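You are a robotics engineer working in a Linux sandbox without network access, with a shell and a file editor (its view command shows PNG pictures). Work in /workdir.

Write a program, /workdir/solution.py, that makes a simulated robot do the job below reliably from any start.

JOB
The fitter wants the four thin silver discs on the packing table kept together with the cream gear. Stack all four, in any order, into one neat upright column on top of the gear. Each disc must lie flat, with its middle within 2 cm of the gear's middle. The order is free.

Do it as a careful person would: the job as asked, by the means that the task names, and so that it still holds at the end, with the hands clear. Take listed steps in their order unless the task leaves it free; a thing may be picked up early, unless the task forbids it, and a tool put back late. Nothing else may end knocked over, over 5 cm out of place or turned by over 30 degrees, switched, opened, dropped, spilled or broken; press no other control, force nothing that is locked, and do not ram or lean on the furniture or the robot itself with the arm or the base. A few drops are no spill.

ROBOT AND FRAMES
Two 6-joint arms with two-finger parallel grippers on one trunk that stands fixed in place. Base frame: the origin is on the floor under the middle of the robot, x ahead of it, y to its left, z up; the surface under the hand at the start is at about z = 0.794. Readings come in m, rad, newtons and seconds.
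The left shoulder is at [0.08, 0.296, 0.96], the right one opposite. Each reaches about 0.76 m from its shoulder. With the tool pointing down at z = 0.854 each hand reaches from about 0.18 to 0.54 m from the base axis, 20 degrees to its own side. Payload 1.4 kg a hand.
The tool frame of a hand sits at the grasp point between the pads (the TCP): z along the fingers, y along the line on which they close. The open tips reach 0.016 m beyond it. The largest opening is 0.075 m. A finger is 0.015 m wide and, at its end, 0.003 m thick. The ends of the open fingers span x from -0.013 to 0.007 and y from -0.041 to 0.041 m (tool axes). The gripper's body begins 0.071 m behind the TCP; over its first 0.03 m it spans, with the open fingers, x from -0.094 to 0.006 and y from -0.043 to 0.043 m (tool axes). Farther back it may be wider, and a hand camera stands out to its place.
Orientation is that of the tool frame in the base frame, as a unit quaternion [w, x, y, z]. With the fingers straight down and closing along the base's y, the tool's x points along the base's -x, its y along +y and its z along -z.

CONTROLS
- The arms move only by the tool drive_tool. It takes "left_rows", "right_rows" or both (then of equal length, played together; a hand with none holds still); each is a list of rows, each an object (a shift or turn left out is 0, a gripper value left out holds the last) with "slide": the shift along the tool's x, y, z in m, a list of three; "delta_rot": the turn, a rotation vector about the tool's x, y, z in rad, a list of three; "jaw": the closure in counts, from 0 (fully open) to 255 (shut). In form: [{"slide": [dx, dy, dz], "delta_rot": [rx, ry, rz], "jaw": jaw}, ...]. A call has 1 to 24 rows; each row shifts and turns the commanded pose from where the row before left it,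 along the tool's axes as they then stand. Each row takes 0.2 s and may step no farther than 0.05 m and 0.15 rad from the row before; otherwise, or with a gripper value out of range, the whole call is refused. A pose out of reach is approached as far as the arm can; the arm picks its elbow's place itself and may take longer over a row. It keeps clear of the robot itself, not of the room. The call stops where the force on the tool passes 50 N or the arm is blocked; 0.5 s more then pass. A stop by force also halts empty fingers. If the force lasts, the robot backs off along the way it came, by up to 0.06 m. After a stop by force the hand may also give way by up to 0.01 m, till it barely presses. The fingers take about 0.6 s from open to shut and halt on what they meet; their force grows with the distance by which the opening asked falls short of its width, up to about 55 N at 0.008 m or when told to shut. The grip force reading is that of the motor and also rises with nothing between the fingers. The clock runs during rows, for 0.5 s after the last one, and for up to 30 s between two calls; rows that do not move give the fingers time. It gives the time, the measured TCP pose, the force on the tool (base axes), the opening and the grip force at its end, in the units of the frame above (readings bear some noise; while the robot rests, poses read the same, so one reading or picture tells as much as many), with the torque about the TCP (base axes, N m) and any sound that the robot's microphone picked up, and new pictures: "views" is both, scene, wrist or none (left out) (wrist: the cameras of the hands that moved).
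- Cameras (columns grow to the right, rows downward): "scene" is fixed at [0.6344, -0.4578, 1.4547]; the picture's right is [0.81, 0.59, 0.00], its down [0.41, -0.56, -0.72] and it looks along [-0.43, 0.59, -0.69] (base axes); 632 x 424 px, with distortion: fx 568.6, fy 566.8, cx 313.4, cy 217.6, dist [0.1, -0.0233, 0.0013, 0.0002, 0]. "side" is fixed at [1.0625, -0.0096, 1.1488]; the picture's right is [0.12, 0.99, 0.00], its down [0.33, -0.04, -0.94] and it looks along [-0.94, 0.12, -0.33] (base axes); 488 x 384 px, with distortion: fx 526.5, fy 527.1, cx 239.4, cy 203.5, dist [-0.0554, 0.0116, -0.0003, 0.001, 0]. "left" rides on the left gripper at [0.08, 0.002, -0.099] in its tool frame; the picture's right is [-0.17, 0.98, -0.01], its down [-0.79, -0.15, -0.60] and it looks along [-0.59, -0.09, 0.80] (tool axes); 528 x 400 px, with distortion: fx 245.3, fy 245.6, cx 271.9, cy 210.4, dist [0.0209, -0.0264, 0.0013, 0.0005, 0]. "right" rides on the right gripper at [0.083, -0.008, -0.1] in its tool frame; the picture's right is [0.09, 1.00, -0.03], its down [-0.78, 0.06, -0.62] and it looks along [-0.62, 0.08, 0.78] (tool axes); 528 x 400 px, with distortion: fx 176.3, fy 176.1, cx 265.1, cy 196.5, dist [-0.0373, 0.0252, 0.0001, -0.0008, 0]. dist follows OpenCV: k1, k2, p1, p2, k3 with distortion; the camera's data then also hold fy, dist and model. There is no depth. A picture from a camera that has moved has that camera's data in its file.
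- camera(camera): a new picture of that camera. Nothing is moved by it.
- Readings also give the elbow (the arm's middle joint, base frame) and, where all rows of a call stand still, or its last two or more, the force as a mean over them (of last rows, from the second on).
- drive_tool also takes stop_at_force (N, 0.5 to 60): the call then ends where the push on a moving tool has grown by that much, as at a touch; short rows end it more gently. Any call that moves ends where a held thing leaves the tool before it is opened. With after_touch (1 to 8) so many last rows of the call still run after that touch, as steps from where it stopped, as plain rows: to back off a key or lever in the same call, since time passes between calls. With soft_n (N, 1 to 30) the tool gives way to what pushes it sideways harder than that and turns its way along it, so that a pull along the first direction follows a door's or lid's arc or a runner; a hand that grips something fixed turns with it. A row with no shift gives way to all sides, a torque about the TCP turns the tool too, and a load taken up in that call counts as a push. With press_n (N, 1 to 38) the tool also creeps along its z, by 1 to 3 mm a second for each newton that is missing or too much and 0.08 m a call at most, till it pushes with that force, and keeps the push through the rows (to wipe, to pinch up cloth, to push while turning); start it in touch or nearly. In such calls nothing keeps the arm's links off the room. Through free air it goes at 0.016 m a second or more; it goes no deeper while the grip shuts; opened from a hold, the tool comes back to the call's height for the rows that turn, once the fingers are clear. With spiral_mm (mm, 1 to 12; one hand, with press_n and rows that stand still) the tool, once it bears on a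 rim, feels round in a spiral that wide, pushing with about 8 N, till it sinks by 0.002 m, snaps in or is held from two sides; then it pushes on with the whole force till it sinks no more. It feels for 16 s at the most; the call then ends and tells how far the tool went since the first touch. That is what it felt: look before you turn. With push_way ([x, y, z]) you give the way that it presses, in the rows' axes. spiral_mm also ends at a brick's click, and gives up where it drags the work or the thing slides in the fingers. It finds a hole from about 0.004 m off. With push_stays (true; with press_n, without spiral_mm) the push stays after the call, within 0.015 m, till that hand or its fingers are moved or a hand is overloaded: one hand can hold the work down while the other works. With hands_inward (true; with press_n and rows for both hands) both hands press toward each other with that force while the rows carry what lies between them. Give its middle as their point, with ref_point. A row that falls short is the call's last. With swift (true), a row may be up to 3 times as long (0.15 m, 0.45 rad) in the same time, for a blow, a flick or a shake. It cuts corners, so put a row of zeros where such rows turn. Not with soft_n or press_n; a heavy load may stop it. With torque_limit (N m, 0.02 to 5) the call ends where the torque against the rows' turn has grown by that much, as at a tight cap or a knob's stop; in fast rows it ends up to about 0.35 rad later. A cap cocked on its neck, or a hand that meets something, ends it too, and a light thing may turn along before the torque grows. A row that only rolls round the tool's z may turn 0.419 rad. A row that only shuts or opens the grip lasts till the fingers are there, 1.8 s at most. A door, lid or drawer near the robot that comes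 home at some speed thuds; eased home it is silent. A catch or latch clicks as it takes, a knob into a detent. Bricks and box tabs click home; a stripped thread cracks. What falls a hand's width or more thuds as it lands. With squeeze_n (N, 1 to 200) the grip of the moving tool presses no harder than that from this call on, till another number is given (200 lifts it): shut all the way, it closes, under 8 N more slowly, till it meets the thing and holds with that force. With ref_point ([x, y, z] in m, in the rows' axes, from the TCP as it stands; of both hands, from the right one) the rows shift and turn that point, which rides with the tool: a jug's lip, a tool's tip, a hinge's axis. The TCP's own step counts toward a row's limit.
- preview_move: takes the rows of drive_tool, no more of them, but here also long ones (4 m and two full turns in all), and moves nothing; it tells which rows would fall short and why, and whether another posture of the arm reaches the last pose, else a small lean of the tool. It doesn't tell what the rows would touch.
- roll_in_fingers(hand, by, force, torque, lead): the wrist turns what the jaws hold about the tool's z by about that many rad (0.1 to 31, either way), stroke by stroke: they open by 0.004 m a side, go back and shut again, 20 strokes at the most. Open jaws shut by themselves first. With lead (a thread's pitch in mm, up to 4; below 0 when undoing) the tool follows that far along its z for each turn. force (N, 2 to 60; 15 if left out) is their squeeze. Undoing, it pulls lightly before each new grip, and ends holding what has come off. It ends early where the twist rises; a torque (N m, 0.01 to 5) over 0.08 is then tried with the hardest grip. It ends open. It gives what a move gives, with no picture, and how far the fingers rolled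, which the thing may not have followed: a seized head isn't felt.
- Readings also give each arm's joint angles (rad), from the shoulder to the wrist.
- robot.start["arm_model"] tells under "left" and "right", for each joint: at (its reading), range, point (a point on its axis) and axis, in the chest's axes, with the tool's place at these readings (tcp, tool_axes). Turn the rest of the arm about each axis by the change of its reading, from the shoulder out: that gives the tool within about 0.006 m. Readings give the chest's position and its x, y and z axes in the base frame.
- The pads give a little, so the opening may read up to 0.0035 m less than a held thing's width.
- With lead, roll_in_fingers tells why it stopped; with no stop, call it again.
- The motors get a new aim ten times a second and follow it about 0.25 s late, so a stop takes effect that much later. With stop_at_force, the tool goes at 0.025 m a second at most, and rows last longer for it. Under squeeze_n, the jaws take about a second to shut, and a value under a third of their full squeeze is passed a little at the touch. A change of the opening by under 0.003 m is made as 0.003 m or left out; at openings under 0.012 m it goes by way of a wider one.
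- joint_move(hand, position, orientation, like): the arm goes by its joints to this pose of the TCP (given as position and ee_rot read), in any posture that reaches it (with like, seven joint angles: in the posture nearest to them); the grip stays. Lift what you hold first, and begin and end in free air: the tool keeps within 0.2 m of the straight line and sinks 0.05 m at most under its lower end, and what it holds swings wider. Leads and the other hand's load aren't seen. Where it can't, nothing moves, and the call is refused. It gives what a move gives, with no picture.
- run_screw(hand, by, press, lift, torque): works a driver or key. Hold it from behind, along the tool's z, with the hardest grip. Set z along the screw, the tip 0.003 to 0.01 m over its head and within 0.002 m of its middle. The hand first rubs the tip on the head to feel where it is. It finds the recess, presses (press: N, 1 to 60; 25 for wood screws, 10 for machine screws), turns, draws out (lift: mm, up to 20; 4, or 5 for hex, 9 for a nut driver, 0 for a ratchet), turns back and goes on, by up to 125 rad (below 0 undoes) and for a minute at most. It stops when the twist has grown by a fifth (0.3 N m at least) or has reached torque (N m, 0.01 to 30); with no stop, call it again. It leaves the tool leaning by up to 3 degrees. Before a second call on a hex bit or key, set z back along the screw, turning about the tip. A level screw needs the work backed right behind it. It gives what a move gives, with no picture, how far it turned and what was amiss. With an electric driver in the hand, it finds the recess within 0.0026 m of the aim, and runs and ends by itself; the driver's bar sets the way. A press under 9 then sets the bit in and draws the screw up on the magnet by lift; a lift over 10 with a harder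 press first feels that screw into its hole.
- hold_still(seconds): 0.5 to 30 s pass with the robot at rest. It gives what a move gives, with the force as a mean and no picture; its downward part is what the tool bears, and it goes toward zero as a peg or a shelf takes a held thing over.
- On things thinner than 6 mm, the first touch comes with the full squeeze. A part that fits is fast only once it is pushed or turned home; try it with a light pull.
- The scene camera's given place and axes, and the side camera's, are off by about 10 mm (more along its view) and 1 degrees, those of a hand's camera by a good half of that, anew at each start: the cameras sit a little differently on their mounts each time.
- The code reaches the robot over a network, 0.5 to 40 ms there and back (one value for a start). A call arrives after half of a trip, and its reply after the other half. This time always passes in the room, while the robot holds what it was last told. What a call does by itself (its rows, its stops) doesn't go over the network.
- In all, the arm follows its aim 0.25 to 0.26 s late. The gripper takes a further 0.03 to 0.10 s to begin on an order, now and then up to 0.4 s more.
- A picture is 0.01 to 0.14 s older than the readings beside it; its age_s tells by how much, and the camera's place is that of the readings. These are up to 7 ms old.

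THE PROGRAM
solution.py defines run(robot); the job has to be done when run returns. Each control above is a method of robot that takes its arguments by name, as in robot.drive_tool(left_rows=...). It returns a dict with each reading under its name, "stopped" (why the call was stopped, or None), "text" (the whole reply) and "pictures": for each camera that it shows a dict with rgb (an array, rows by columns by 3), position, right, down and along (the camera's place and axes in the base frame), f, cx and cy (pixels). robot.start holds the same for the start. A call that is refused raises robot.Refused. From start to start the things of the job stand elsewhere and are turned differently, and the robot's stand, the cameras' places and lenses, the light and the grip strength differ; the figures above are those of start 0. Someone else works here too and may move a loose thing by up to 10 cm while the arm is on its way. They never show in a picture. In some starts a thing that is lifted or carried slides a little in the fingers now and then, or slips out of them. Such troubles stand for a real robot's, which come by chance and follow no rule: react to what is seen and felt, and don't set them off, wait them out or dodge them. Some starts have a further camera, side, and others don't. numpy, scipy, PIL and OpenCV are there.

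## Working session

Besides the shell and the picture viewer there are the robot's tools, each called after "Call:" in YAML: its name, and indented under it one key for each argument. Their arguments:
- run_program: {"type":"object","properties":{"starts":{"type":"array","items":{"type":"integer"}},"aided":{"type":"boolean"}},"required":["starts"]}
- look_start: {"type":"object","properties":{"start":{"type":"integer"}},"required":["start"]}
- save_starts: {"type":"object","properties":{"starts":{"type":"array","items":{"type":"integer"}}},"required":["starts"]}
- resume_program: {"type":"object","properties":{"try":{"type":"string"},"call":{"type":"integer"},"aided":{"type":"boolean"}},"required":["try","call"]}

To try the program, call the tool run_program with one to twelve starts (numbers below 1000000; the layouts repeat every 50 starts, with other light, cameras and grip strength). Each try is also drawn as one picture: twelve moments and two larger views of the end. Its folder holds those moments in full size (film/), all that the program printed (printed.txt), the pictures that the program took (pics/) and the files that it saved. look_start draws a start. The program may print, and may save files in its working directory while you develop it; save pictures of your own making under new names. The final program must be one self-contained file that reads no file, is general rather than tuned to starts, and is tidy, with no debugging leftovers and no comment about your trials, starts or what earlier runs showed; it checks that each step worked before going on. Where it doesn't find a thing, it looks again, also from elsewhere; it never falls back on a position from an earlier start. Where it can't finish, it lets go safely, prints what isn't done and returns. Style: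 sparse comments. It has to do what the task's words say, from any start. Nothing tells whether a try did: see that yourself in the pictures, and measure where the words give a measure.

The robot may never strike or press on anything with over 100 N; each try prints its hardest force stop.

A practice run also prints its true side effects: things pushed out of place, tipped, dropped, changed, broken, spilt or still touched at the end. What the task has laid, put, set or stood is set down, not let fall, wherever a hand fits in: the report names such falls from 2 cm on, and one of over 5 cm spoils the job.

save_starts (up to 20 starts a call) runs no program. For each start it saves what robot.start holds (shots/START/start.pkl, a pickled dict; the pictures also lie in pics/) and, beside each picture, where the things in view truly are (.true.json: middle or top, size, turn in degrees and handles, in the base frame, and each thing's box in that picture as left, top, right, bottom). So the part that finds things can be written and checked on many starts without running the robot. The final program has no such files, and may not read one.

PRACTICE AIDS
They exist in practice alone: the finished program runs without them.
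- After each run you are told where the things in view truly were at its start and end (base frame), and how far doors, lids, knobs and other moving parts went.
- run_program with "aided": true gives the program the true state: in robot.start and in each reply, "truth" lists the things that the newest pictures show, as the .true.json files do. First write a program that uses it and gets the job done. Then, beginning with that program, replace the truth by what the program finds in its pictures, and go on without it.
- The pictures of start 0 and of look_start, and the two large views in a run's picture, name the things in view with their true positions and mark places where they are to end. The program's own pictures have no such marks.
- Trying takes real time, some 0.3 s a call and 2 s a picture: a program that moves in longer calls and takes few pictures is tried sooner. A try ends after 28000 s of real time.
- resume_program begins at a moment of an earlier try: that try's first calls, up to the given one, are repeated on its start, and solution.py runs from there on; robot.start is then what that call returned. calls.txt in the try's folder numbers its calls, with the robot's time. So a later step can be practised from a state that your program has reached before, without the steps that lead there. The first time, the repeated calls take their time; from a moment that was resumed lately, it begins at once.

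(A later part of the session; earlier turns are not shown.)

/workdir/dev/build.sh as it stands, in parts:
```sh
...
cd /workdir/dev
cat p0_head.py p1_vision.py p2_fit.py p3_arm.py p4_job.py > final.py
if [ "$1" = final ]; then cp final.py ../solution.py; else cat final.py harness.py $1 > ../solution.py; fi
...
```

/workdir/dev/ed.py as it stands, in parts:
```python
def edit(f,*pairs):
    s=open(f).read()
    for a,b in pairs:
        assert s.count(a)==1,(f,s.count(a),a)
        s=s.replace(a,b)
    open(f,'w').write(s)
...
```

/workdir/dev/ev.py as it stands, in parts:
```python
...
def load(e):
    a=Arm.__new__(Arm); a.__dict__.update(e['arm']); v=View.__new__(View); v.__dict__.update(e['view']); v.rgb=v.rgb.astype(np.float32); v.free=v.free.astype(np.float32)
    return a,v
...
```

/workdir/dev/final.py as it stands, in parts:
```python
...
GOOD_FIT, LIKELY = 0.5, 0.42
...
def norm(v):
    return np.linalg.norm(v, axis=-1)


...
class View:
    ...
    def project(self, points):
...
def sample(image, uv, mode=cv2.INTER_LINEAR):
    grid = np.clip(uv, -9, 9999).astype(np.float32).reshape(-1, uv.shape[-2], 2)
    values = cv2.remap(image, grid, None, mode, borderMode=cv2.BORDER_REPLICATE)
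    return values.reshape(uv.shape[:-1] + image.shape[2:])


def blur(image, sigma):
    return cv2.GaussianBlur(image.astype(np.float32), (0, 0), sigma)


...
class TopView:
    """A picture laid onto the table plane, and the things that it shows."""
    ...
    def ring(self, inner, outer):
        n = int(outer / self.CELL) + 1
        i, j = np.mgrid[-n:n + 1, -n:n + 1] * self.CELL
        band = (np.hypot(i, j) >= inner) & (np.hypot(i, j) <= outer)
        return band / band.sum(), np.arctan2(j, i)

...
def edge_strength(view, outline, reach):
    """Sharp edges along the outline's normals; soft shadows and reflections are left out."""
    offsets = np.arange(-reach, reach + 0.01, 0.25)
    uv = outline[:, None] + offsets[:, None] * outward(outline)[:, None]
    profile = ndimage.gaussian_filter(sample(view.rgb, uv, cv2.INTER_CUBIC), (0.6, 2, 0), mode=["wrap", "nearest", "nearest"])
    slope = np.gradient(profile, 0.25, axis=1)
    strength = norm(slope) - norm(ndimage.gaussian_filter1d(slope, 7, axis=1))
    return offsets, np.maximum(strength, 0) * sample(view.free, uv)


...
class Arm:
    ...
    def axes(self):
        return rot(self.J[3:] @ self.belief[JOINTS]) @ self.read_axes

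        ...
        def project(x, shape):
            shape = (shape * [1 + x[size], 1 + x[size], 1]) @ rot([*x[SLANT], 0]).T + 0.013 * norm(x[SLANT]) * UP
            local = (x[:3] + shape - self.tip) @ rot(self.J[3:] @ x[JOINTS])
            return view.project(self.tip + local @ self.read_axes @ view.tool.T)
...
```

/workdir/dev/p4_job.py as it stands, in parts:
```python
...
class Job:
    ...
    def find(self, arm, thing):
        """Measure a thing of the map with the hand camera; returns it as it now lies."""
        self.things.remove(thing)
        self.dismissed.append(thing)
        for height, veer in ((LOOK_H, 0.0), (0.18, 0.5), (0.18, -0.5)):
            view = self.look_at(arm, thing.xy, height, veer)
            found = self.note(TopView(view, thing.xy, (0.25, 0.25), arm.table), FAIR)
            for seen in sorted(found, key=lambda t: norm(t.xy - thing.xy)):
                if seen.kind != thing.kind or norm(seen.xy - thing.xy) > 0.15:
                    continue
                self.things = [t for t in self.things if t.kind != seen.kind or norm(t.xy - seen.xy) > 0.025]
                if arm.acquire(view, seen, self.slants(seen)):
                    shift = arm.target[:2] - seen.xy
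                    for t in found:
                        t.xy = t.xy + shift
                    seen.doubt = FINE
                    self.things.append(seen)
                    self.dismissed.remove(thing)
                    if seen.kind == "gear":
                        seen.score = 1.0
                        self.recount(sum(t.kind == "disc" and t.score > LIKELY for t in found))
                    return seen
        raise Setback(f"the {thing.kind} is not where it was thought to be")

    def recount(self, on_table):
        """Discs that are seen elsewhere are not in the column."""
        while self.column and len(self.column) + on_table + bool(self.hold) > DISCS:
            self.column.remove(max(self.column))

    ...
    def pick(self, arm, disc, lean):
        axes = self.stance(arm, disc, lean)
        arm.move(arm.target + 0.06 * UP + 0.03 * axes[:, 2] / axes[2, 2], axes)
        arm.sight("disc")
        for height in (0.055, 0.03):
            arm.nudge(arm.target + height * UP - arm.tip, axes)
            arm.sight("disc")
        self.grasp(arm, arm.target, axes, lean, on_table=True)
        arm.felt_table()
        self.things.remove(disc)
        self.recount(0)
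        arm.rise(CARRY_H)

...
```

Call:
run_program:
  starts: [2,8,61,66,67,69,70,73,76,78,86,88]
  aided: true

```text
start 2: the program ran to its end; ended at 366 s after 285 calls; force stops 0; side effects: none; picture: runs/033_start2/film.png
truly, at the start (base frame, m): tension disc middle [0.522, 0.163, 0.8], turned 86.0 degrees; nylon change gear middle [0.467, -0.074, 0.809], turned -58.0 degrees; tension disc middle [0.352, -0.308, 0.8], turned -106.0 degrees; tension disc middle [0.697, 0.042, 0.8], turned 159.0 degrees; tension disc middle [0.524, -0.32, 0.8], turned 166.0 degrees; wax ring middle [0.627, -0.102, 0.817], turned -97.0 degrees
truly, at the end (base frame, m): tension disc middle [0.468, -0.074, 0.832], turned 61.0 degrees; nylon change gear middle [0.467, -0.074, 0.809], turned -58.0 degrees; tension disc middle [0.465, -0.075, 0.822], turned -74.0 degrees; tension disc middle [0.469, -0.076, 0.837], turned 136.0 degrees; tension disc middle [0.466, -0.075, 0.827], turned -162.0 degrees
Looking again: the disc is not where it was thought to be.
Looking again: the disc is not where it was thought to be.
Looking again: the disc is not where it was thought to be.
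Looking again: the disc is not where it was thought to be.
Looking again: the disc is not where it was thought to be.
Not done: only 3 of the 4 discs were seen lying flat in the column on the gear.

start 8: the program ran to its end; ended at 297 s after 251 calls; force stops 0; side effects: none; picture: runs/033_start8/film.png
truly, at the start (base frame, m): tension disc middle [0.5, -0.283, 0.79], turned 64.0 degrees; nylon change gear middle [0.54, -0.471, 0.799], turned 12.0 degrees; tension disc middle [0.486, -0.613, 0.79], turned 12.0 degrees; tension disc middle [0.744, -0.422, 0.79], turned 154.0 degrees; tension disc middle [0.645, -0.478, 0.79], turned -46.0 degrees
truly, at the end (base frame, m): tension disc middle [0.54, -0.472, 0.817], turned 40.0 degrees; nylon change gear middle [0.54, -0.472, 0.799], turned 12.0 degrees; tension disc middle [0.538, -0.47, 0.822], turned 28.0 degrees; tension disc middle [0.541, -0.474, 0.827], turned 146.0 degrees; tension disc middle [0.538, -0.471, 0.812], turned -37.0 degrees
Looking again: the disc is no longer where it was.
Looking again: no hand can get at a disc.
Done: 4 discs lie on the gear, at most 3 mm off its middle.

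start 61: the program ran to its end; ended at 201 s after 181 calls; force stops 0; side effects: none; picture: runs/033_start61/film.png
truly, at the start (base frame, m): tension disc middle [0.356, 0.194, 0.793], turned 59.0 degrees; nylon change gear middle [0.543, 0.259, 0.802], turned -60.0 degrees; tension disc middle [0.445, -0.091, 0.793], turned -46.0 degrees; tension disc middle [0.641, 0.259, 0.793], turned 142.0 degrees; tension disc middle [0.589, 0.08, 0.793], turned 54.0 degrees; wax ring middle [0.65, 0.123, 0.799], turned -89.0 degrees
truly, at the end (base frame, m): tension disc middle [0.545, 0.263, 0.815], turned 75.0 degrees; nylon change gear middle [0.543, 0.259, 0.802], turned -60.0 degrees; tension disc middle [0.537, 0.26, 0.82], turned -5.0 degrees; tension disc middle [0.547, 0.26, 0.825], turned 143.0 degrees; tension disc middle [0.545, 0.257, 0.83], turned -3.0 degrees
Looking again: the disc is no longer where it was.
Done: 4 discs lie on the gear, at most 4 mm off its middle.

start 66: the program ran to its end; ended at 196 s after 170 calls; force stops 0; side effects: none; picture: runs/033_start66/film.png
truly, at the start (base frame, m): tension disc middle [0.36, 0.154, 0.798], turned -170.0 degrees; nylon change gear middle [0.524, 0.018, 0.807], turned 144.0 degrees; tension disc middle [0.38, -0.041, 0.798], turned -56.0 degrees; tension disc middle [0.518, 0.14, 0.798], turned -167.0 degrees; tension disc middle [0.608, -0.18, 0.798], turned -73.0 degrees; wax ring middle [0.61, 0.056, 0.803], turned -91.0 degrees
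truly, at the end (base frame, m): tension disc middle [0.525, 0.016, 0.82], turned -171.0 degrees; nylon change gear middle [0.524, 0.018, 0.807], turned 144.0 degrees; tension disc middle [0.521, 0.017, 0.825], turned -55.0 degrees; tension disc middle [0.527, 0.016, 0.83], turned 176.0 degrees; tension disc middle [0.524, 0.021, 0.835], turned -52.0 degrees
Done: 4 discs lie on the gear, at most 4 mm off its middle.

start 67: the program ran to its end; ended at 201 s after 178 calls; force stops 0; side effects: none; picture: runs/033_start67/film.png
truly, at the start (base frame, m): tension disc middle [0.409, 0.157, 0.801], turned -107.0 degrees; nylon change gear middle [0.462, 0.001, 0.809], turned -138.0 degrees; tension disc middle [0.36, -0.023, 0.801], turned -168.0 degrees; tension disc middle [0.583, 0.207, 0.801], turned 1.0 degrees; tension disc middle [0.508, -0.178, 0.801], turned -76.0 degrees; wax ring middle [0.569, 0.031, 0.817], turned 95.0 degrees
truly, at the end (base frame, m): tension disc middle [0.464, 0.001, 0.828], turned -120.0 degrees; nylon change gear middle [0.462, 0.001, 0.809], turned -138.0 degrees; tension disc middle [0.462, 0.001, 0.823], turned -174.0 degrees; tension disc middle [0.462, 0.001, 0.838], turned -25.0 degrees; tension disc middle [0.463, 0.002, 0.833], turned -54.0 degrees
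Done: 4 discs lie on the gear, at most 1 mm off its middle.

start 69: the program ran to its end; ended at 181 s after 170 calls; force stops 0; side effects: none; picture: runs/033_start69/film.png
truly, at the start (base frame, m): tension disc middle [0.495, -0.41, 0.79], turned 143.0 degrees; nylon change gear middle [0.363, -0.641, 0.798], turned -171.0 degrees; tension disc middle [0.188, -0.667, 0.79], turned 9.0 degrees; tension disc middle [0.574, -0.567, 0.79], turned -179.0 degrees; tension disc middle [0.172, -0.743, 0.79], turned -49.0 degrees; wax ring middle [0.446, -0.678, 0.808], turned 41.0 degrees
truly, at the end (base frame, m): tension disc middle [0.362, -0.64, 0.817], turned 119.0 degrees; nylon change gear middle [0.363, -0.641, 0.798], turned -171.0 degrees; tension disc middle [0.36, -0.639, 0.812], turned 40.0 degrees; tension disc middle [0.361, -0.641, 0.827], turned 161.0 degrees; tension disc middle [0.362, -0.639, 0.822], turned -1.0 degrees; wax ring middle [0.446, -0.678, 0.808], turned 41.0 degrees
Done: 4 discs lie on the gear, at most 3 mm off its middle.

start 70: the program ran to its end; ended at 236 s after 215 calls; force stops 0; side effects: none; picture: runs/033_start70/film.png
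truly, at the start (base frame, m): tension disc middle [0.295, 0.018, 0.799], turned -27.0 degrees; nylon change gear middle [0.465, -0.084, 0.808], turned -122.0 degrees; tension disc middle [0.332, -0.233, 0.799], turned 18.0 degrees; tension disc middle [0.569, 0.084, 0.799], turned -3.0 degrees; tension disc middle [0.628, -0.288, 0.799], turned -154.0 degrees; wax ring middle [0.589, -0.082, 0.818], turned -90.0 degrees
truly, at the end (base frame, m): tension disc middle [0.464, -0.089, 0.826], turned -53.0 degrees; nylon change gear middle [0.465, -0.084, 0.808], turned -122.0 degrees; tension disc middle [0.462, -0.082, 0.822], turned 31.0 degrees; tension disc middle [0.464, -0.084, 0.831], turned 30.0 degrees; tension disc middle [0.468, -0.082, 0.836], turned -125.0 degrees; wax ring middle [0.589, -0.082, 0.818], turned -90.0 degrees
Looking again: the disc is no longer where it was.
Looking again: stopped in row 4 (right hand): the held thing left the tool; the commanded pose is now the measured one.
Done: 4 discs lie on the gear, at most 5 mm off its middle.

start 73: the program ran to its end; ended at 190 s after 176 calls; force stops 0; side effects: none; picture: runs/033_start73/film.png
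truly, at the start (base frame, m): tension disc middle [0.451, 0.191, 0.796], turned -131.0 degrees; nylon change gear middle [0.416, -0.02, 0.805], turned -18.0 degrees; tension disc middle [0.392, -0.148, 0.796], turned -164.0 degrees; tension disc middle [0.549, 0.144, 0.796], turned -6.0 degrees; tension disc middle [0.585, -0.127, 0.796], turned -100.0 degrees; wax ring middle [0.577, 0.011, 0.802], turned 95.0 degrees
truly, at the end (base frame, m): tension disc middle [0.416, -0.021, 0.823], turned -159.0 degrees; nylon change gear middle [0.416, -0.02, 0.805], turned -18.0 degrees; tension disc middle [0.414, -0.022, 0.818], turned -149.0 degrees; tension disc middle [0.416, -0.021, 0.828], turned -30.0 degrees; tension disc middle [0.415, -0.02, 0.833], turned -82.0 degrees
Done: 4 discs lie on the gear, at most 3 mm off its middle.

start 76: the program ran to its end; ended at 180 s after 171 calls; force stops 0; side effects: none; picture: runs/033_start76/film.png
truly, at the start (base frame, m): tension disc middle [0.175, 0.745, 0.788], turned 128.0 degrees; nylon change gear middle [0.356, 0.693, 0.796], turned -177.0 degrees; tension disc middle [0.399, 0.535, 0.788], turned 142.0 degrees; tension disc middle [0.229, 0.814, 0.788], turned -148.0 degrees; tension disc middle [0.552, 0.609, 0.788], turned 19.0 degrees
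truly, at the end (base frame, m): tension disc middle [0.357, 0.691, 0.815], turned 106.0 degrees; nylon change gear middle [0.356, 0.693, 0.796], turned -177.0 degrees; tension disc middle [0.356, 0.694, 0.81], turned 161.0 degrees; tension disc middle [0.357, 0.693, 0.82], turned -166.0 degrees; tension disc middle [0.355, 0.694, 0.825], turned 41.0 degrees
Done: 4 discs lie on the gear, at most 4 mm off its middle.

start 78: the program ran to its end; ended at 230 s after 214 calls; force stops 0; side effects: none; picture: runs/033_start78/film.png
truly, at the start (base frame, m): tension disc middle [0.187, -0.612, 0.787], turned -140.0 degrees; nylon change gear middle [0.185, -0.738, 0.795], turned 64.0 degrees; tension disc middle [0.056, -0.532, 0.787], turned 90.0 degrees; tension disc middle [0.342, -0.836, 0.787], turned 25.0 degrees; tension disc middle [0.079, -0.907, 0.787], turned -2.0 degrees; wax ring middle [0.157, -0.841, 0.792], turned -175.0 degrees
truly, at the end (base frame, m): tension disc middle [0.183, -0.738, 0.814], turned -145.0 degrees; nylon change gear middle [0.185, -0.738, 0.795], turned 64.0 degrees; tension disc middle [0.184, -0.733, 0.809], turned 114.0 degrees; tension disc middle [0.186, -0.741, 0.819], turned 15.0 degrees; tension disc middle [0.184, -0.734, 0.824], turned -15.0 degrees
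Looking again: the disc is no longer where it was.
Looking again: stopped in row 3 (right hand): the held thing left the tool; the commanded pose is now the measured one.
Done: 4 discs lie on the gear, at most 5 mm off its middle.

start 86: the program ran to its end; ended at 256 s after 216 calls; force stops 0; side effects: none; picture: runs/033_start86/film.png
truly, at the start (base frame, m): tension disc middle [0.169, 0.676, 0.79], turned 11.0 degrees; nylon change gear middle [0.34, 0.547, 0.798], turned -140.0 degrees; tension disc middle [0.451, 0.462, 0.79], turned -26.0 degrees; tension disc middle [0.281, 0.634, 0.79], turned 82.0 degrees; tension disc middle [0.63, 0.593, 0.79], turned 9.0 degrees
truly, at the end (base frame, m): tension disc middle [0.338, 0.545, 0.817], turned -20.0 degrees; nylon change gear middle [0.34, 0.547, 0.798], turned -140.0 degrees; tension disc middle [0.341, 0.546, 0.822], turned -7.0 degrees; tension disc middle [0.339, 0.546, 0.812], turned 68.0 degrees; tension disc middle [0.339, 0.546, 0.827], turned 23.0 degrees; wax ring middle [0.52, 0.663, 0.795], turned 136.0 degrees
Looking again: the disc is no longer where it was.
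Done: 4 discs lie on the gear, at most 2 mm off its middle.

start 88: the program ran to its end; ended at 196 s after 173 calls; force stops 0; side effects: none; picture: runs/033_start88/film.png
truly, at the start (base frame, m): tension disc middle [0.414, 0.145, 0.793], turned -10.0 degrees; nylon change gear middle [0.387, -0.03, 0.801], turned 22.0 degrees; tension disc middle [0.411, -0.169, 0.793], turned -61.0 degrees; tension disc middle [0.636, 0.199, 0.793], turned 68.0 degrees; tension disc middle [0.59, -0.177, 0.793], turned 132.0 degrees; wax ring middle [0.626, -0.056, 0.799], turned -97.0 degrees
truly, at the end (base frame, m): tension disc middle [0.39, -0.032, 0.82], turned -31.0 degrees; nylon change gear middle [0.387, -0.03, 0.801], turned 22.0 degrees; tension disc middle [0.387, -0.031, 0.815], turned -43.0 degrees; tension disc middle [0.39, -0.033, 0.83], turned 34.0 degrees; tension disc middle [0.385, -0.032, 0.825], turned 161.0 degrees
Done: 4 discs lie on the gear, at most 3 mm off its middle.
```

```bash
cd /workdir && grep -n "COLUMN\|SETB\| find\| pick\| drag\| map\|'to_touch': False" runs/033_start2/dev.txt | cut -c1-290 | head -50; for s in 70 78; do echo == $s; grep -B5 -A8 "NOTE.*left the tool" runs/033_start$s/dev.txt | cut -c1-190; done
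```

```text
1:[  0    0.0]  map [gear(0.491,-0.069 s1.00 d0.06) ring(0.647,-0.099 s0.69 d0.06) disc(0.398,-0.288 s0.50 d0.06) disc(0.563,-0.295 s0.50 d0.06) disc(0.720,0.060 s0.47 d0.06) disc(0.546,0.176 s0.40 d0.06)]
2:[  0    0.0]  find  right gear(0.491,-0.069 s1.00 d0.06) 
3:[  3    5.2]    map [gear(0.473,-0.057 s1.00 d0.03) disc(0.639,-0.084 s0.54 d0.03) disc(0.730,0.073 s0.51 d0.03) disc(0.522,-0.296 s0.39 d0.03) ring(0.647,-0.099 s0.69 d0.06) disc(0.398,-0.288 s0.50 d0.06) disc(0.546,0.176 s0.40 d0.06)]
5:[  3    5.2]  find  left disc(0.725,0.066 s0.51 d0.03) 
6:[  7   14.5]    map [ring(0.649,-0.162 s0.88 d0.03) disc(0.728,0.017 s0.59 d0.03) disc(0.633,-0.113 s0.31 d0.03) disc(0.517,-0.304 s0.39 d0.03) disc(0.398,-0.288 s0.50 d0.06) disc(0.546,0.176 s0.40 d0.06) gear(0.468,-0.064 s1.00 d0.01)]
8:[  7   14.5]  drag  left disc(0.699,0.031 s0.59 d0.01) 
18:[ 37   55.7]  find  right disc(0.398,-0.288 s0.50 d0.06) 
19:[ 40   61.8]    map [gear(0.468,-0.064 s1.00 d0.01) disc(0.359,-0.305 s0.67 d0.03) disc(0.534,-0.319 s0.45 d0.03) ring(0.620,-0.149 s0.88 d0.03) disc(0.604,-0.099 s0.31 d0.03) disc(0.546,0.176 s0.40 d0.06) disc(0.603,0.068 s0.59 d0.03)]
21:[ 40   61.8]  pick  right disc(0.355,-0.305 s0.67 d0.01) 1 
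36:[ 71   91.9]    lowered {'to_touch': False} False tip-goal [ 0.  -0.2  0.9] h 25.3 elbow 1.50 ('TRUEHOVER', [-2.0, -2.0, 6.7], 1)
42:[ 75   96.8]    COLUMN [([-2.0, -1.0, 2.0], 0)] gear [0.467, -0.074, 0.809] -> [1.1]
43:[ 75   96.8]  find  right disc(0.530,-0.318 s0.45 d0.03) 
44:[ 78  102.4]    map [gear(0.464,-0.068 s1.00 d0.01) gear(0.766,-0.331 s0.61 d0.03) ring(0.636,-0.093 s0.77 d0.03) disc(0.523,-0.324 s0.55 d0.03) disc(0.546,0.176 s0.40 d0.06) disc(0.603,0.068 s0.59 d0.03)]
46:[ 78  102.4]  pick  right disc(0.523,-0.324 s0.55 d0.01) 0 
62:[111  133.8]    lowered {'to_touch': False} False tip-goal [-0.5 -0.4  1.1] h 30.9 elbow 1.35 ('TRUEHOVER', [-2.0, -1.0, 4.7], 0)
68:[116  139.3]    COLUMN [([-2.0, -1.0, 2.0], 0), ([-1.0, -2.0, 7.0], 0)] gear [0.467, -0.074, 0.809] -> [1.1 1.8]
69:[116  139.3]  find  left disc(0.546,0.176 s0.40 d0.06) 
70:[120  147.8]    map [gear(0.465,-0.067 s1.00 d0.01) disc(0.522,0.156 s0.62 d0.03) disc(0.585,0.076 s0.48 d0.03) gear(0.766,-0.331 s0.61 d0.03) ring(0.636,-0.092 s0.77 d0.03)]
72:[120  147.8]  pick  left disc(0.519,0.158 s0.62 d0.01) 4 
88:[154  180.2]    lowered {'to_touch': False} False tip-goal [ 0.8 -0.   1.8] h 36.1 elbow 1.17 ('TRUEHOVER', [1.0, 0.0, 2.7], 1)
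94:[159  185.9]    COLUMN [([-2.0, -1.0, 2.0], 0), ([-1.0, -1.0, 7.0], 0), ([1.0, 0.0, 12.0], 0)] gear [0.467, -0.074, 0.809] -> [1.1 1.8 1.1]
95:[159  185.9]  find  left disc(0.582,0.078 s0.48 d0.03) 
96:[162  191.0]    map [gear(0.462,-0.084 s1.00 d0.01) gear(0.816,0.290 s0.48 d0.03) ring(0.624,-0.107 s0.65 d0.03) disc(0.586,0.079 s0.65 d0.03) gear(0.766,-0.331 s0.61 d0.03)]
98:[162  191.0]  pick  left disc(0.583,0.080 s0.65 d0.01) 5 
114:[196  223.4]    lowered {'to_touch': False} False tip-goal [0.1 0.4 1.5] h 40.9 elbow 1.28 ('TRUEHOVER', [2.0, -2.0, 2.7], 2)
120:[201  228.8]    COLUMN [([-2.0, -1.0, 2.0], 0), ([-1.0, -1.0, 7.0], 0), ([1.0, 0.0, 12.0], 0), ([2.0, -2.0, 17.0], 0)] gear [0.467, -0.074, 0.809] -> [1.1 1.8 1.1 3.3]
121:[201  228.8]  find  left gear(0.463,-0.084 s1.00 d0.03) 
122:[204  232.7]    map [gear(0.456,-0.076 s0.69 d0.03) disc(0.615,-0.107 s0.59 d0.03) gear(0.814,0.291 s0.48 d0.03) ring(0.621,-0.105 s0.65 d0.03) gear(0.766,-0.331 s0.61 d0.03)]
124:[204  232.7]  find  right disc(0.620,-0.113 s0.59 d0.03) 
125:[207  241.1]    map [gear(0.462,-0.081 s1.00 d0.01) ring(0.633,-0.097 s0.66 d0.03) gear(0.814,0.291 s0.48 d0.03) gear(0.766,-0.331 s0.61 d0.03)]
126:[210  244.3]    map [gear(0.462,-0.081 s1.00 d0.01) ring(0.633,-0.097 s0.73 d0.03) gear(0.814,0.291 s0.48 d0.03) gear(0.766,-0.331 s0.61 d0.03)]
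127:[212  247.9]    map [ring(0.633,-0.100 s0.44 d0.03) gear(0.462,-0.081 s1.00 d0.01) gear(0.814,0.291 s0.48 d0.03) gear(0.766,-0.331 s0.61 d0.03)]
128:[212  247.9]    SETBACK the disc is not where it was thought to be
131:[215  251.9]    map [gear(0.462,-0.081 s1.00 d0.01) ring(0.633,-0.100 s0.44 d0.03) gear(0.814,0.291 s0.48 d0.03) gear(0.766,-0.331 s0.61 d0.03)]
132:[216  251.9]    map [gear(0.462,-0.081 s1.00 d0.01) ring(0.633,-0.100 s0.44 d0.03) ring(0.351,0.724 s0.35 d0.06) disc(0.632,-0.101 s0.44 d0.06) gear(0.766,-0.331 s0.61 d0.03)]
133:[216  251.9]  find  right disc(0.632,-0.101 s0.44 d0.06) 
134:[218  258.1]    map [gear(0.462,-0.081 s1.00 d0.01) ring(0.633,-0.096 s0.64 d0.03) ring(0.351,0.724 s0.35 d0.06) gear(0.766,-0.331 s0.61 d0.03)]
135:[220  260.6]    map [gear(0.462,-0.081 s1.00 d0.01) ring(0.634,-0.096 s0.72 d0.03) ring(0.351,0.724 s0.35 d0.06) gear(0.766,-0.331 s0.61 d0.03)]
136:[222  264.2]    map [ring(0.633,-0.099 s0.43 d0.03) gear(0.462,-0.081 s1.00 d0.01) ring(0.351,0.724 s0.35 d0.06) gear(0.766,-0.331 s0.61 d0.03)]
137:[222  264.2]    SETBACK the disc is not where it was thought to be
140:[225  268.1]    map [gear(0.462,-0.081 s1.00 d0.01) ring(0.633,-0.099 s0.43 d0.03) ring(0.351,0.724 s0.35 d0.06) gear(0.766,-0.331 s0.61 d0.03)]
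141:[226  268.1]    map [gear(0.462,-0.081 s1.00 d0.01) ring(0.633,-0.099 s0.43 d0.03) ring(0.351,0.724 s0.35 d0.06) disc(0.633,-0.102 s0.41 d0.06) gear(0.766,-0.331 s0.61 d0.03)]
142:[226  268.1]  find  right disc(0.633,-0.102 s0.41 d0.06) 
143:[228  274.2]    map [gear(0.462,-0.081 s1.00 d0.01) ring(0.632,-0.096 s0.64 d0.03) ring(0.351,0.724 s0.35 d0.06) gear(0.766,-0.331 s0.61 d0.03)]
144:[230  276.7]    map [gear(0.462,-0.081 s1.00 d0.01) ring(0.633,-0.097 s0.73 d0.03) ring(0.351,0.724 s0.35 d0.06) gear(0.766,-0.331 s0.61 d0.03)]
145:[232  280.3]    map [ring(0.632,-0.099 s0.43 d0.03) gear(0.462,-0.081 s1.00 d0.01) ring(0.351,0.724 s0.35 d0.06) gear(0.766,-0.331 s0.61 d0.03)]
146:[232  280.3]    SETBACK the disc is not where it was thought to be
149:[235  284.2]    map [gear(0.462,-0.081 s1.00 d0.01) ring(0.632,-0.099 s0.43 d0.03) ring(0.351,0.724 s0.35 d0.06) gear(0.766,-0.331 s0.61 d0.03)]
150:[236  284.2]    map [gear(0.462,-0.081 s1.00 d0.01) ring(0.632,-0.099 s0.43 d0.03) ring(0.351,0.724 s0.35 d0.06) gear(0.766,-0.331 s0.61 d0.03)]
151:[238  289.7]    map [gear(0.462,-0.081 s1.00 d0.01) gear(0.778,-0.296 s0.41 d0.03) ring(0.626,-0.112 s0.61 d0.03) ring(0.351,0.724 s0.35 d0.06)]
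== 70
[108  123.5]    sight right disc True q0.96 tgt [ 0.5206 -0.0044  0.8   ] sd [1.1 0.8 1. ] h 35.0 tgt-true [-1.4 -3.4  3. ] rot [ 0.2  0.3 -1.7] sc [0.012 0.034] lens 7 
[108  123.5]    grasp  right [ 0.5206 -0.0044  0.8   ] head33 lean28 4 {'on_table': True}
[109  125.6]      grip 0.056 -> 0.056 tip-tgt [ 3.1 -0.8 31.1]
[122  135.3]      lowered {'to_touch': True} True tip-goal [ 0.3  0.3 -2.5] h -2.5 elbow 1.21 
[124  138.1]      grip 0 -> 0.0381 tip-tgt [ 4.8  4.3 -2.5]
[126  142.1]    NOTE {'stopped in row 4 (right hand)': 'the held thing left the tool; the commanded pose is now the measured one'}
[126  142.1]    SETBACK stopped in row 4 (right hand): the held thing left the tool; the commanded pose is now the measured one
[126  142.1]  recover  
[128  144.3]    grip 0.075 -> 0.0746 tip-tgt [-6.3 -3.6 77.2]
[128  144.3]  find  right disc(0.515,-0.008 s1.00 d0.06) 
[131  148.1]    map [gear(0.463,-0.087 s1.00 d0.01) gear(0.742,-0.092 s0.41 d0.03) ring(0.602,-0.083 s0.79 d0.03) disc(0.539,-0.040 s0.56 d0.03) gear(0.749,0.112 s0.41 d0.03) disc(0.637,-0.2
[131  148.1]    sight right disc True q0.95 tgt [ 0.5321 -0.042   0.7986] sd [2.8 2.8 2.7] h 137.8 tgt-true [-3.9 -3.   1.6] rot [-0.2  0.6 -1.7] sc [0.017 0.035] lens 7 
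[131  148.1]  pick  right disc(0.532,-0.042 s0.56 d0.01) 4 
[132  148.1]    stance head-1 lean28
== 78
[148  159.0]    sight right disc True q0.88 tgt [ 0.0751 -0.9134  0.7967] sd [0.6 1.4 1. ] h 50.4 tgt-true [-3.9 -6.4 12.7] rot [ 2.  -3.4  2.9] sc [0.011 0.04 ] lens 7 
[150  160.8]    sight right disc True q0.76 tgt [ 0.0762 -0.9134  0.7965] sd [0.5 1.3 0.8] h 38.0 tgt-true [-2.8 -6.4 12.5] rot [ 2.2 -3.4  3.3] sc [0.011 0.04 ] lens 7 
[150  160.8]    grasp  right [ 0.0762 -0.9134  0.7965] head-79 lean40 7 {'on_table': True}
[151  162.7]      grip 0.056 -> 0.056 tip-tgt [-2.5 -5.  38. ]
[162  170.9]      lowered {'to_touch': True} True tip-goal [ 1.  -3.3  1.2] h 1.2 elbow 1.15 
[163  173.3]        NOTE {'stopped in row 3 (right hand)': 'the held thing left the tool; the commanded pose is now the measured one'}
[163  173.3]      SETBACK stopped in row 3 (right hand): the held thing left the tool; the commanded pose is now the measured one
[163  173.3]    SETBACK stopped in row 3 (right hand): the held thing left the tool; the commanded pose is now the measured one
[163  173.3]  recover  
[167  178.4]    grip 0.075 -> 0.0752 tip-tgt [  5.5 -10.   75.6]
[167  178.4]  find  right disc(0.074,-0.913 s0.55 d0.01) 
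[170  182.8]    map [ring(0.153,-0.838 s0.66 d0.03) ring(0.052,-1.038 s0.49 d0.03) disc(0.081,-0.894 s0.58 d0.03) gear(0.179,-0.740 s1.00 d0.01) ring(0.853,-0.793 s0.45 d0.06) ring(0.822,-0.
[170  182.8]    sight right disc True q0.91 tgt [ 0.082  -0.8932  0.796 ] sd [2.5 2.9 3. ] h 142.1 tgt-true [-1.  -3.2 12. ] rot [ 1.9 -4.1  2.5] sc [0.011 0.04 ] lens 7 
[170  182.8]  pick  right disc(0.082,-0.893 s0.58 d0.01) 6 
```

```bash
cd /workdir/dev && cat > t11.py <<'EOF'
# colour of the true ring and of true discs in every logged picture
import pickle,glob,sys,numpy as np,cv2
from final import *
out=[]
for f in sorted(glob.glob('/workdir/runs/0[123]*/log.pkl'))[int(sys.argv[1])::2]:
    run=f.split('/')[3]
    if run[:3] not in('016','017','024','027','031','033'): continue
    s,c=pickle.load(open(f,'rb'))
    for i,r in enumerate([s]+[x[2] for x in c]):
        if not isinstance(r,dict) or not r.get('pictures'): continue
        for cam,p in r['pictures'].items():
            if cam=='side' or (cam!='scene' and (i==0 or r[cam+'_position'][2]<0.91)): continue
            v=View(p)
            for t in r.get('truth',[]):
                if 'gear' in t['name']: continue
                cen=np.array(t['centre']); z=t['foot_top_z'][0]
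                if 'disc' in t['name'] and z>0.806: continue
                uv=v.project(cen)
                if not(20<uv[0]<v.rgb.shape[1]-20 and 20<uv[1]<(400 if cam=='scene' else 215)) or (cen-v.position)@v.axes[:,2]<0: continue
                top=TopView(v,cen[:2],(0.12,0.12),z)
                T=blur(top.tint,1.0)[80-30:80+30,80-30:80+30]
                u,w=int(uv[0]),int(uv[1]); crop=cv2.getRectSubPix(p['rgb'],(64,64),(u,w))
                out.append((run,i,cam,t['name'],t['tilt'],T.astype(np.float16),crop))
pickle.dump(out,open('ringcol%s.pkl'%sys.argv[1],'wb'))
EOF
export OMP_NUM_THREADS=1 OPENBLAS_NUM_THREADS=1; (python t11.py 0 & python t11.py 1; wait)
cat > t12.py <<'EOF'
import pickle,numpy as np,cv2
from final import blur
L=pickle.load(open('ringcol0.pkl','rb'))+pickle.load(open('ringcol1.pkl','rb'))
def level(T):
    light,red,yel=np.moveaxis(T.astype(np.float32),-1,0)
    for th in np.arange(0.6,0,-0.01):
        if blur((light>-1.3)&(yel<-th*0.36)&(red+yel<-th),6)[8:-8,8:-8].max()>0.5: return th
    return 0
R=sorted([(level(x[5]),)+x for x in L if 'ring' in x[3]],key=lambda x:x[0])
D=sorted([(level(x[5]),)+x for x in L if 'disc' in x[3]],key=lambda x:-x[0])
print(len(R),np.percentile([r[0] for r in R],[0,1,5,25,50,100]).round(2)); print(len(D),np.percentile([r[0] for r in D],[50,90,99,100]).round(2))
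tiles=[]
for x in R[:20]+D[:10]:
    im=cv2.resize(x[7][...,::-1],(160,160),interpolation=cv2.INTER_CUBIC);cv2.putText(im,'%.2f %s'%(x[0],x[1].replace('start','')),(1,12),0,.42,(0,0,255),1);cv2.putText(im,'%d %s'%(x[2],x[3]),(1,155),0,.42,(0,0,255),1);tiles.append(im)
cv2.imwrite('two.png',np.vstack([np.hstack(tiles[i:i+10]) for i in (0,10,20)]))
EOF
python t12.py
```

```text
Traceback (most recent call last):
  File "/workdir/dev/t11.py", line 16, in <module>
    cen=np.array(t['centre']); z=t['foot_top_z'][0]
                                 ~^^^^^^^^^^^^^^
KeyError: 'foot_top_z'
Traceback (most recent call last):
  File "/workdir/dev/t11.py", line 16, in <module>
    cen=np.array(t['centre']); z=t['foot_top_z'][0]
                                 ~^^^^^^^^^^^^^^
KeyError: 'foot_top_z'
Traceback (most recent call last):
  File "/workdir/dev/t12.py", line 3, in <module>
    L=pickle.load(open('ringcol0.pkl','rb'))+pickle.load(open('ringcol1.pkl','rb'))
                  ~~~~^^^^^^^^^^^^^^^^^^^^^
FileNotFoundError: [Errno 2] No such file or directory: 'ringcol0.pkl'
```

View /workdir/dev/two.png

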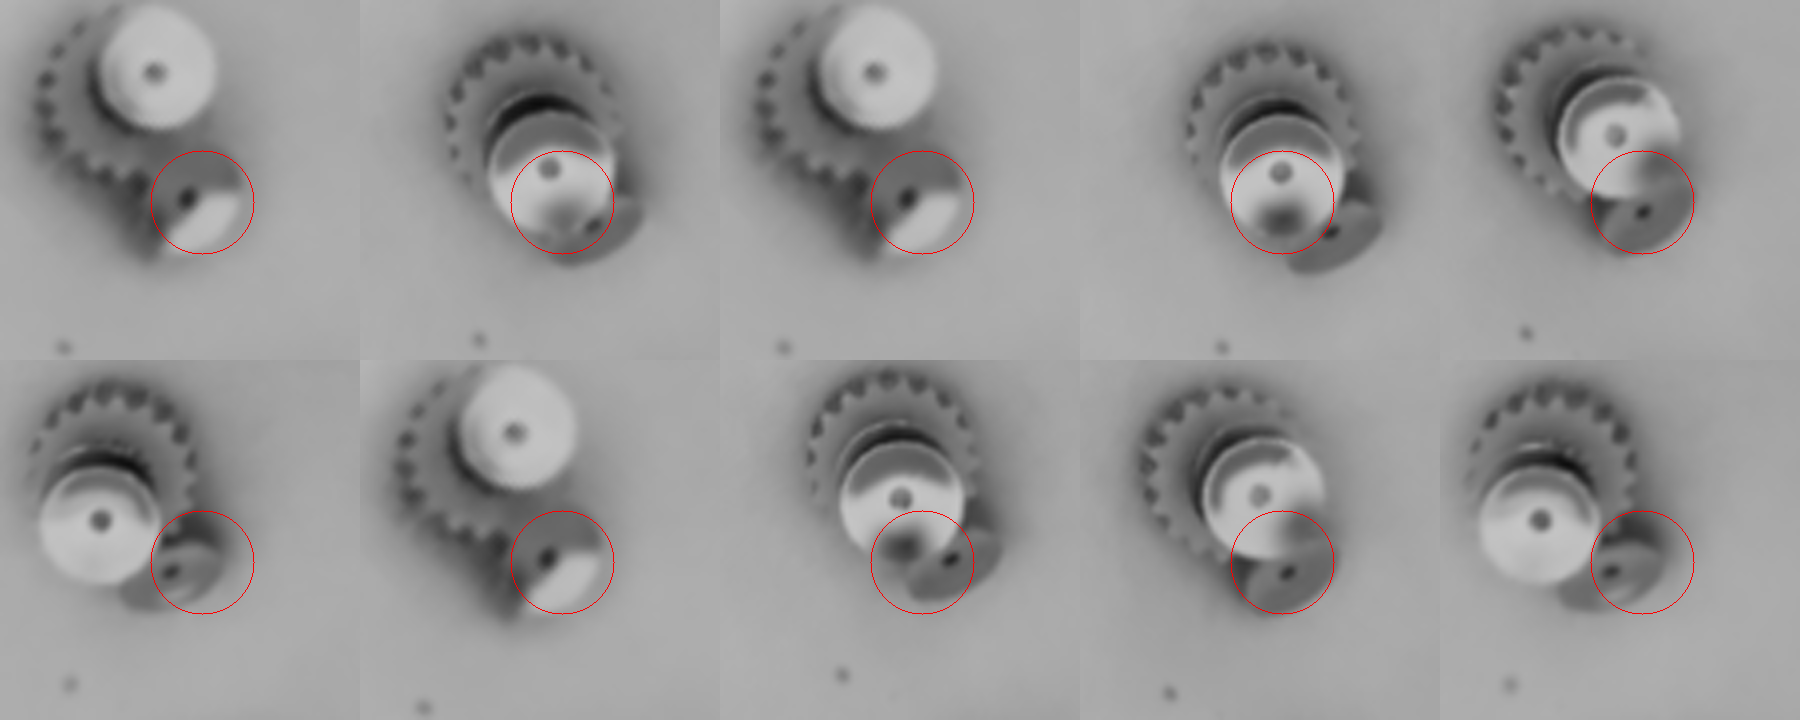

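```bash
cd /workdir/dev && sed -i "s/if 'gear' in t\['name'\]: continue/if 'foot_top_z' not in t or not ('tension disc' in t['name'] or 'wax ring' in t['name']) or 'goal' in t['name']: continue/" t11.py && export OMP_NUM_THREADS=1 OPENBLAS_NUM_THREADS=1; (python t11.py 0 & python t11.py 1; wait); sed -i 's/two.png/rings.png/' t12.py; python t12.py
```

```text
513 [0.   0.   0.37 0.44 0.48 0.6 ]
1241 [0.05 0.07 0.19 0.49]
```

View /workdir/dev/rings.png

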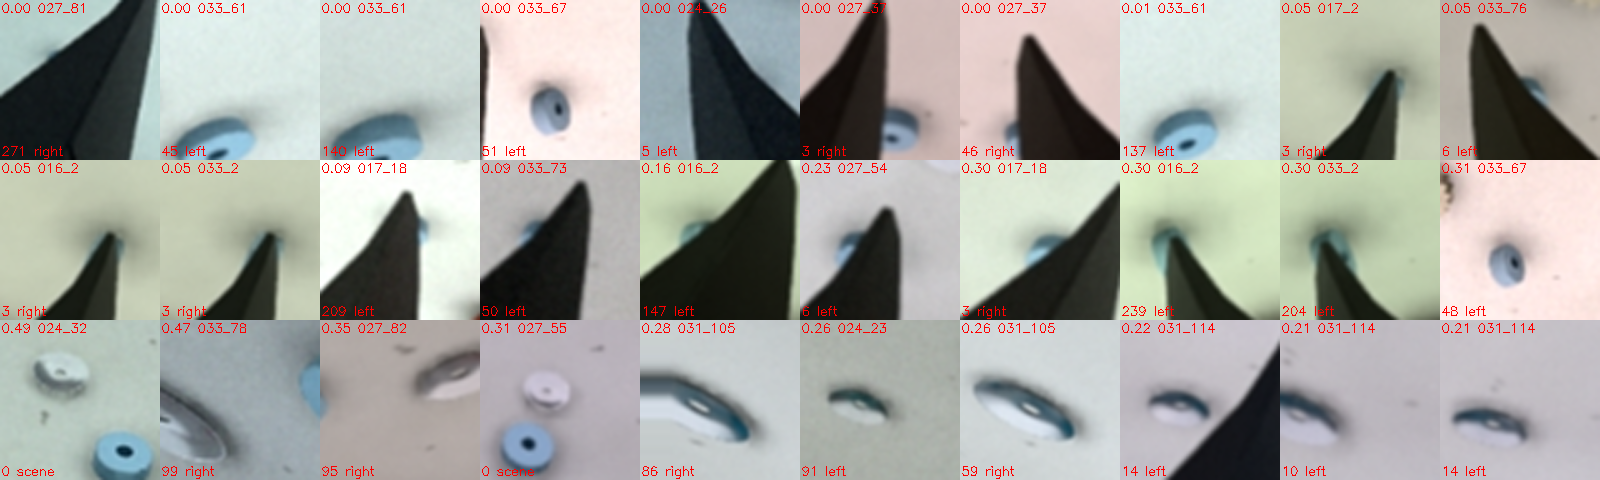

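```bash
cd /workdir/dev && python - <<'EOF'
from ed import edit
edit('p4_job.py',
('''self.recount(sum(t.kind == "disc" and t.score > LIKELY for t in found))''','self.recount(found)'),
('''    def recount(self, on_table):
        """Discs that are seen elsewhere are not in the column."""
''','''    def recount(self, sighted=()):
        """Discs that are held or seen elsewhere are not in the column; a half-hidden ring can pass for one."""
        rings = [t for t in self.things if t.kind == "ring"]
        on_table = sum(all(norm(t.xy - ring.xy) > 0.04 for ring in rings)
                       for t in sighted if t.kind == "disc" and t.score > LIKELY)
'''),
('self.recount(0)','self.recount()'))
edit('p2_fit.py',('''    profile = ndimage.gaussian_filter(sample(view.rgb, uv, cv2.INTER_CUBIC), (0.6, 2, 0), mode=["wrap", "nearest", "nearest"])
''','''    profile = sample(view.rgb, uv, cv2.INTER_CUBIC)
    profile = ndimage.gaussian_filter(profile, (0.6, 2, 0), mode=["wrap", "nearest", "nearest"])
'''))
EOF
./build.sh && for r in 033_start70 033_start78; do python replay.py $r cur 2>&1 | tail -2; done; ./build.sh final; grep -c "HARNESS\|truth\|pickle" ../solution.py; grep -n "#" ../solution.py | grep -v -- "-----" | cut -c1-150; md5sum ../solution.py final.py
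```

```text
1163 final.py
Done: 4 discs lie on the gear, at most 5 mm off its middle.
56 tiles
Done: 4 discs lie on the gear, at most 5 mm off its middle.
56 tiles
1163 final.py
0
16:BEAM = np.array([0.16, 0.45, 0.86])  # outer corner of the beam that carries the arms
18:TIP = np.array([0.006, 0.0, 0.016])  # midway between the fingers' leading corners, tool frame
21:HOVER = 0.002  # keeps the opening fingertips off the disc below
22:RISKY, ALLOWED = 0.017, 0.02  # offsets of a disc from the middle of the gear
25:CREAM = 0.05  # least yellowness against the table
29:ROUGH, FAIR, FINE = 0.06, 0.03, 0.01  # doubt in a place: fixed camera, hand camera, fitted outline
32:# An arm's belief: a sighted thing's place and slant, the joints' offsets, the errors of two sizes.
377:        self.low[2] = 0.45  # keeps the elbow bent
699:    lean: int = None  # index into LEANS; without one the disc is dragged first
706:    offset: np.ndarray  # the disc's underside from the tip, in tool axes
722:        self.column = []  # the measured offset of each stacked disc, from the bottom up
863:        shake = np.where(bend > 0.68, 8 * np.maximum(1.35 - bend, 0) ** 2, np.inf)  # a straight arm jerks
880:        middle = np.r_[disc.xy, arm.table - DISC_R]  # this low, only the gaps in the plane count
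938:        give = 0.065 * arm.distance(disc) ** 2  # of the soft joints, under a few newtons
955:        slide = (arm.tip - arm.target - aim) * [1, 1, 0]  # the disc goes along with part of it
1010:        gear.doubt = FAIR  # a setback, or the last disc, calls for a new look from above
1021:            arm.nudge(0.022 * UP)  # takes the press off
1047:        view.free *= cv2.erode(view.rgb.min(2), np.ones((5, 5))) < 243  # no rim shows white on white
b8140ba7db2d0ac2b6f8220e566b3872  ../solution.py
b8140ba7db2d0ac2b6f8220e566b3872  final.py
```

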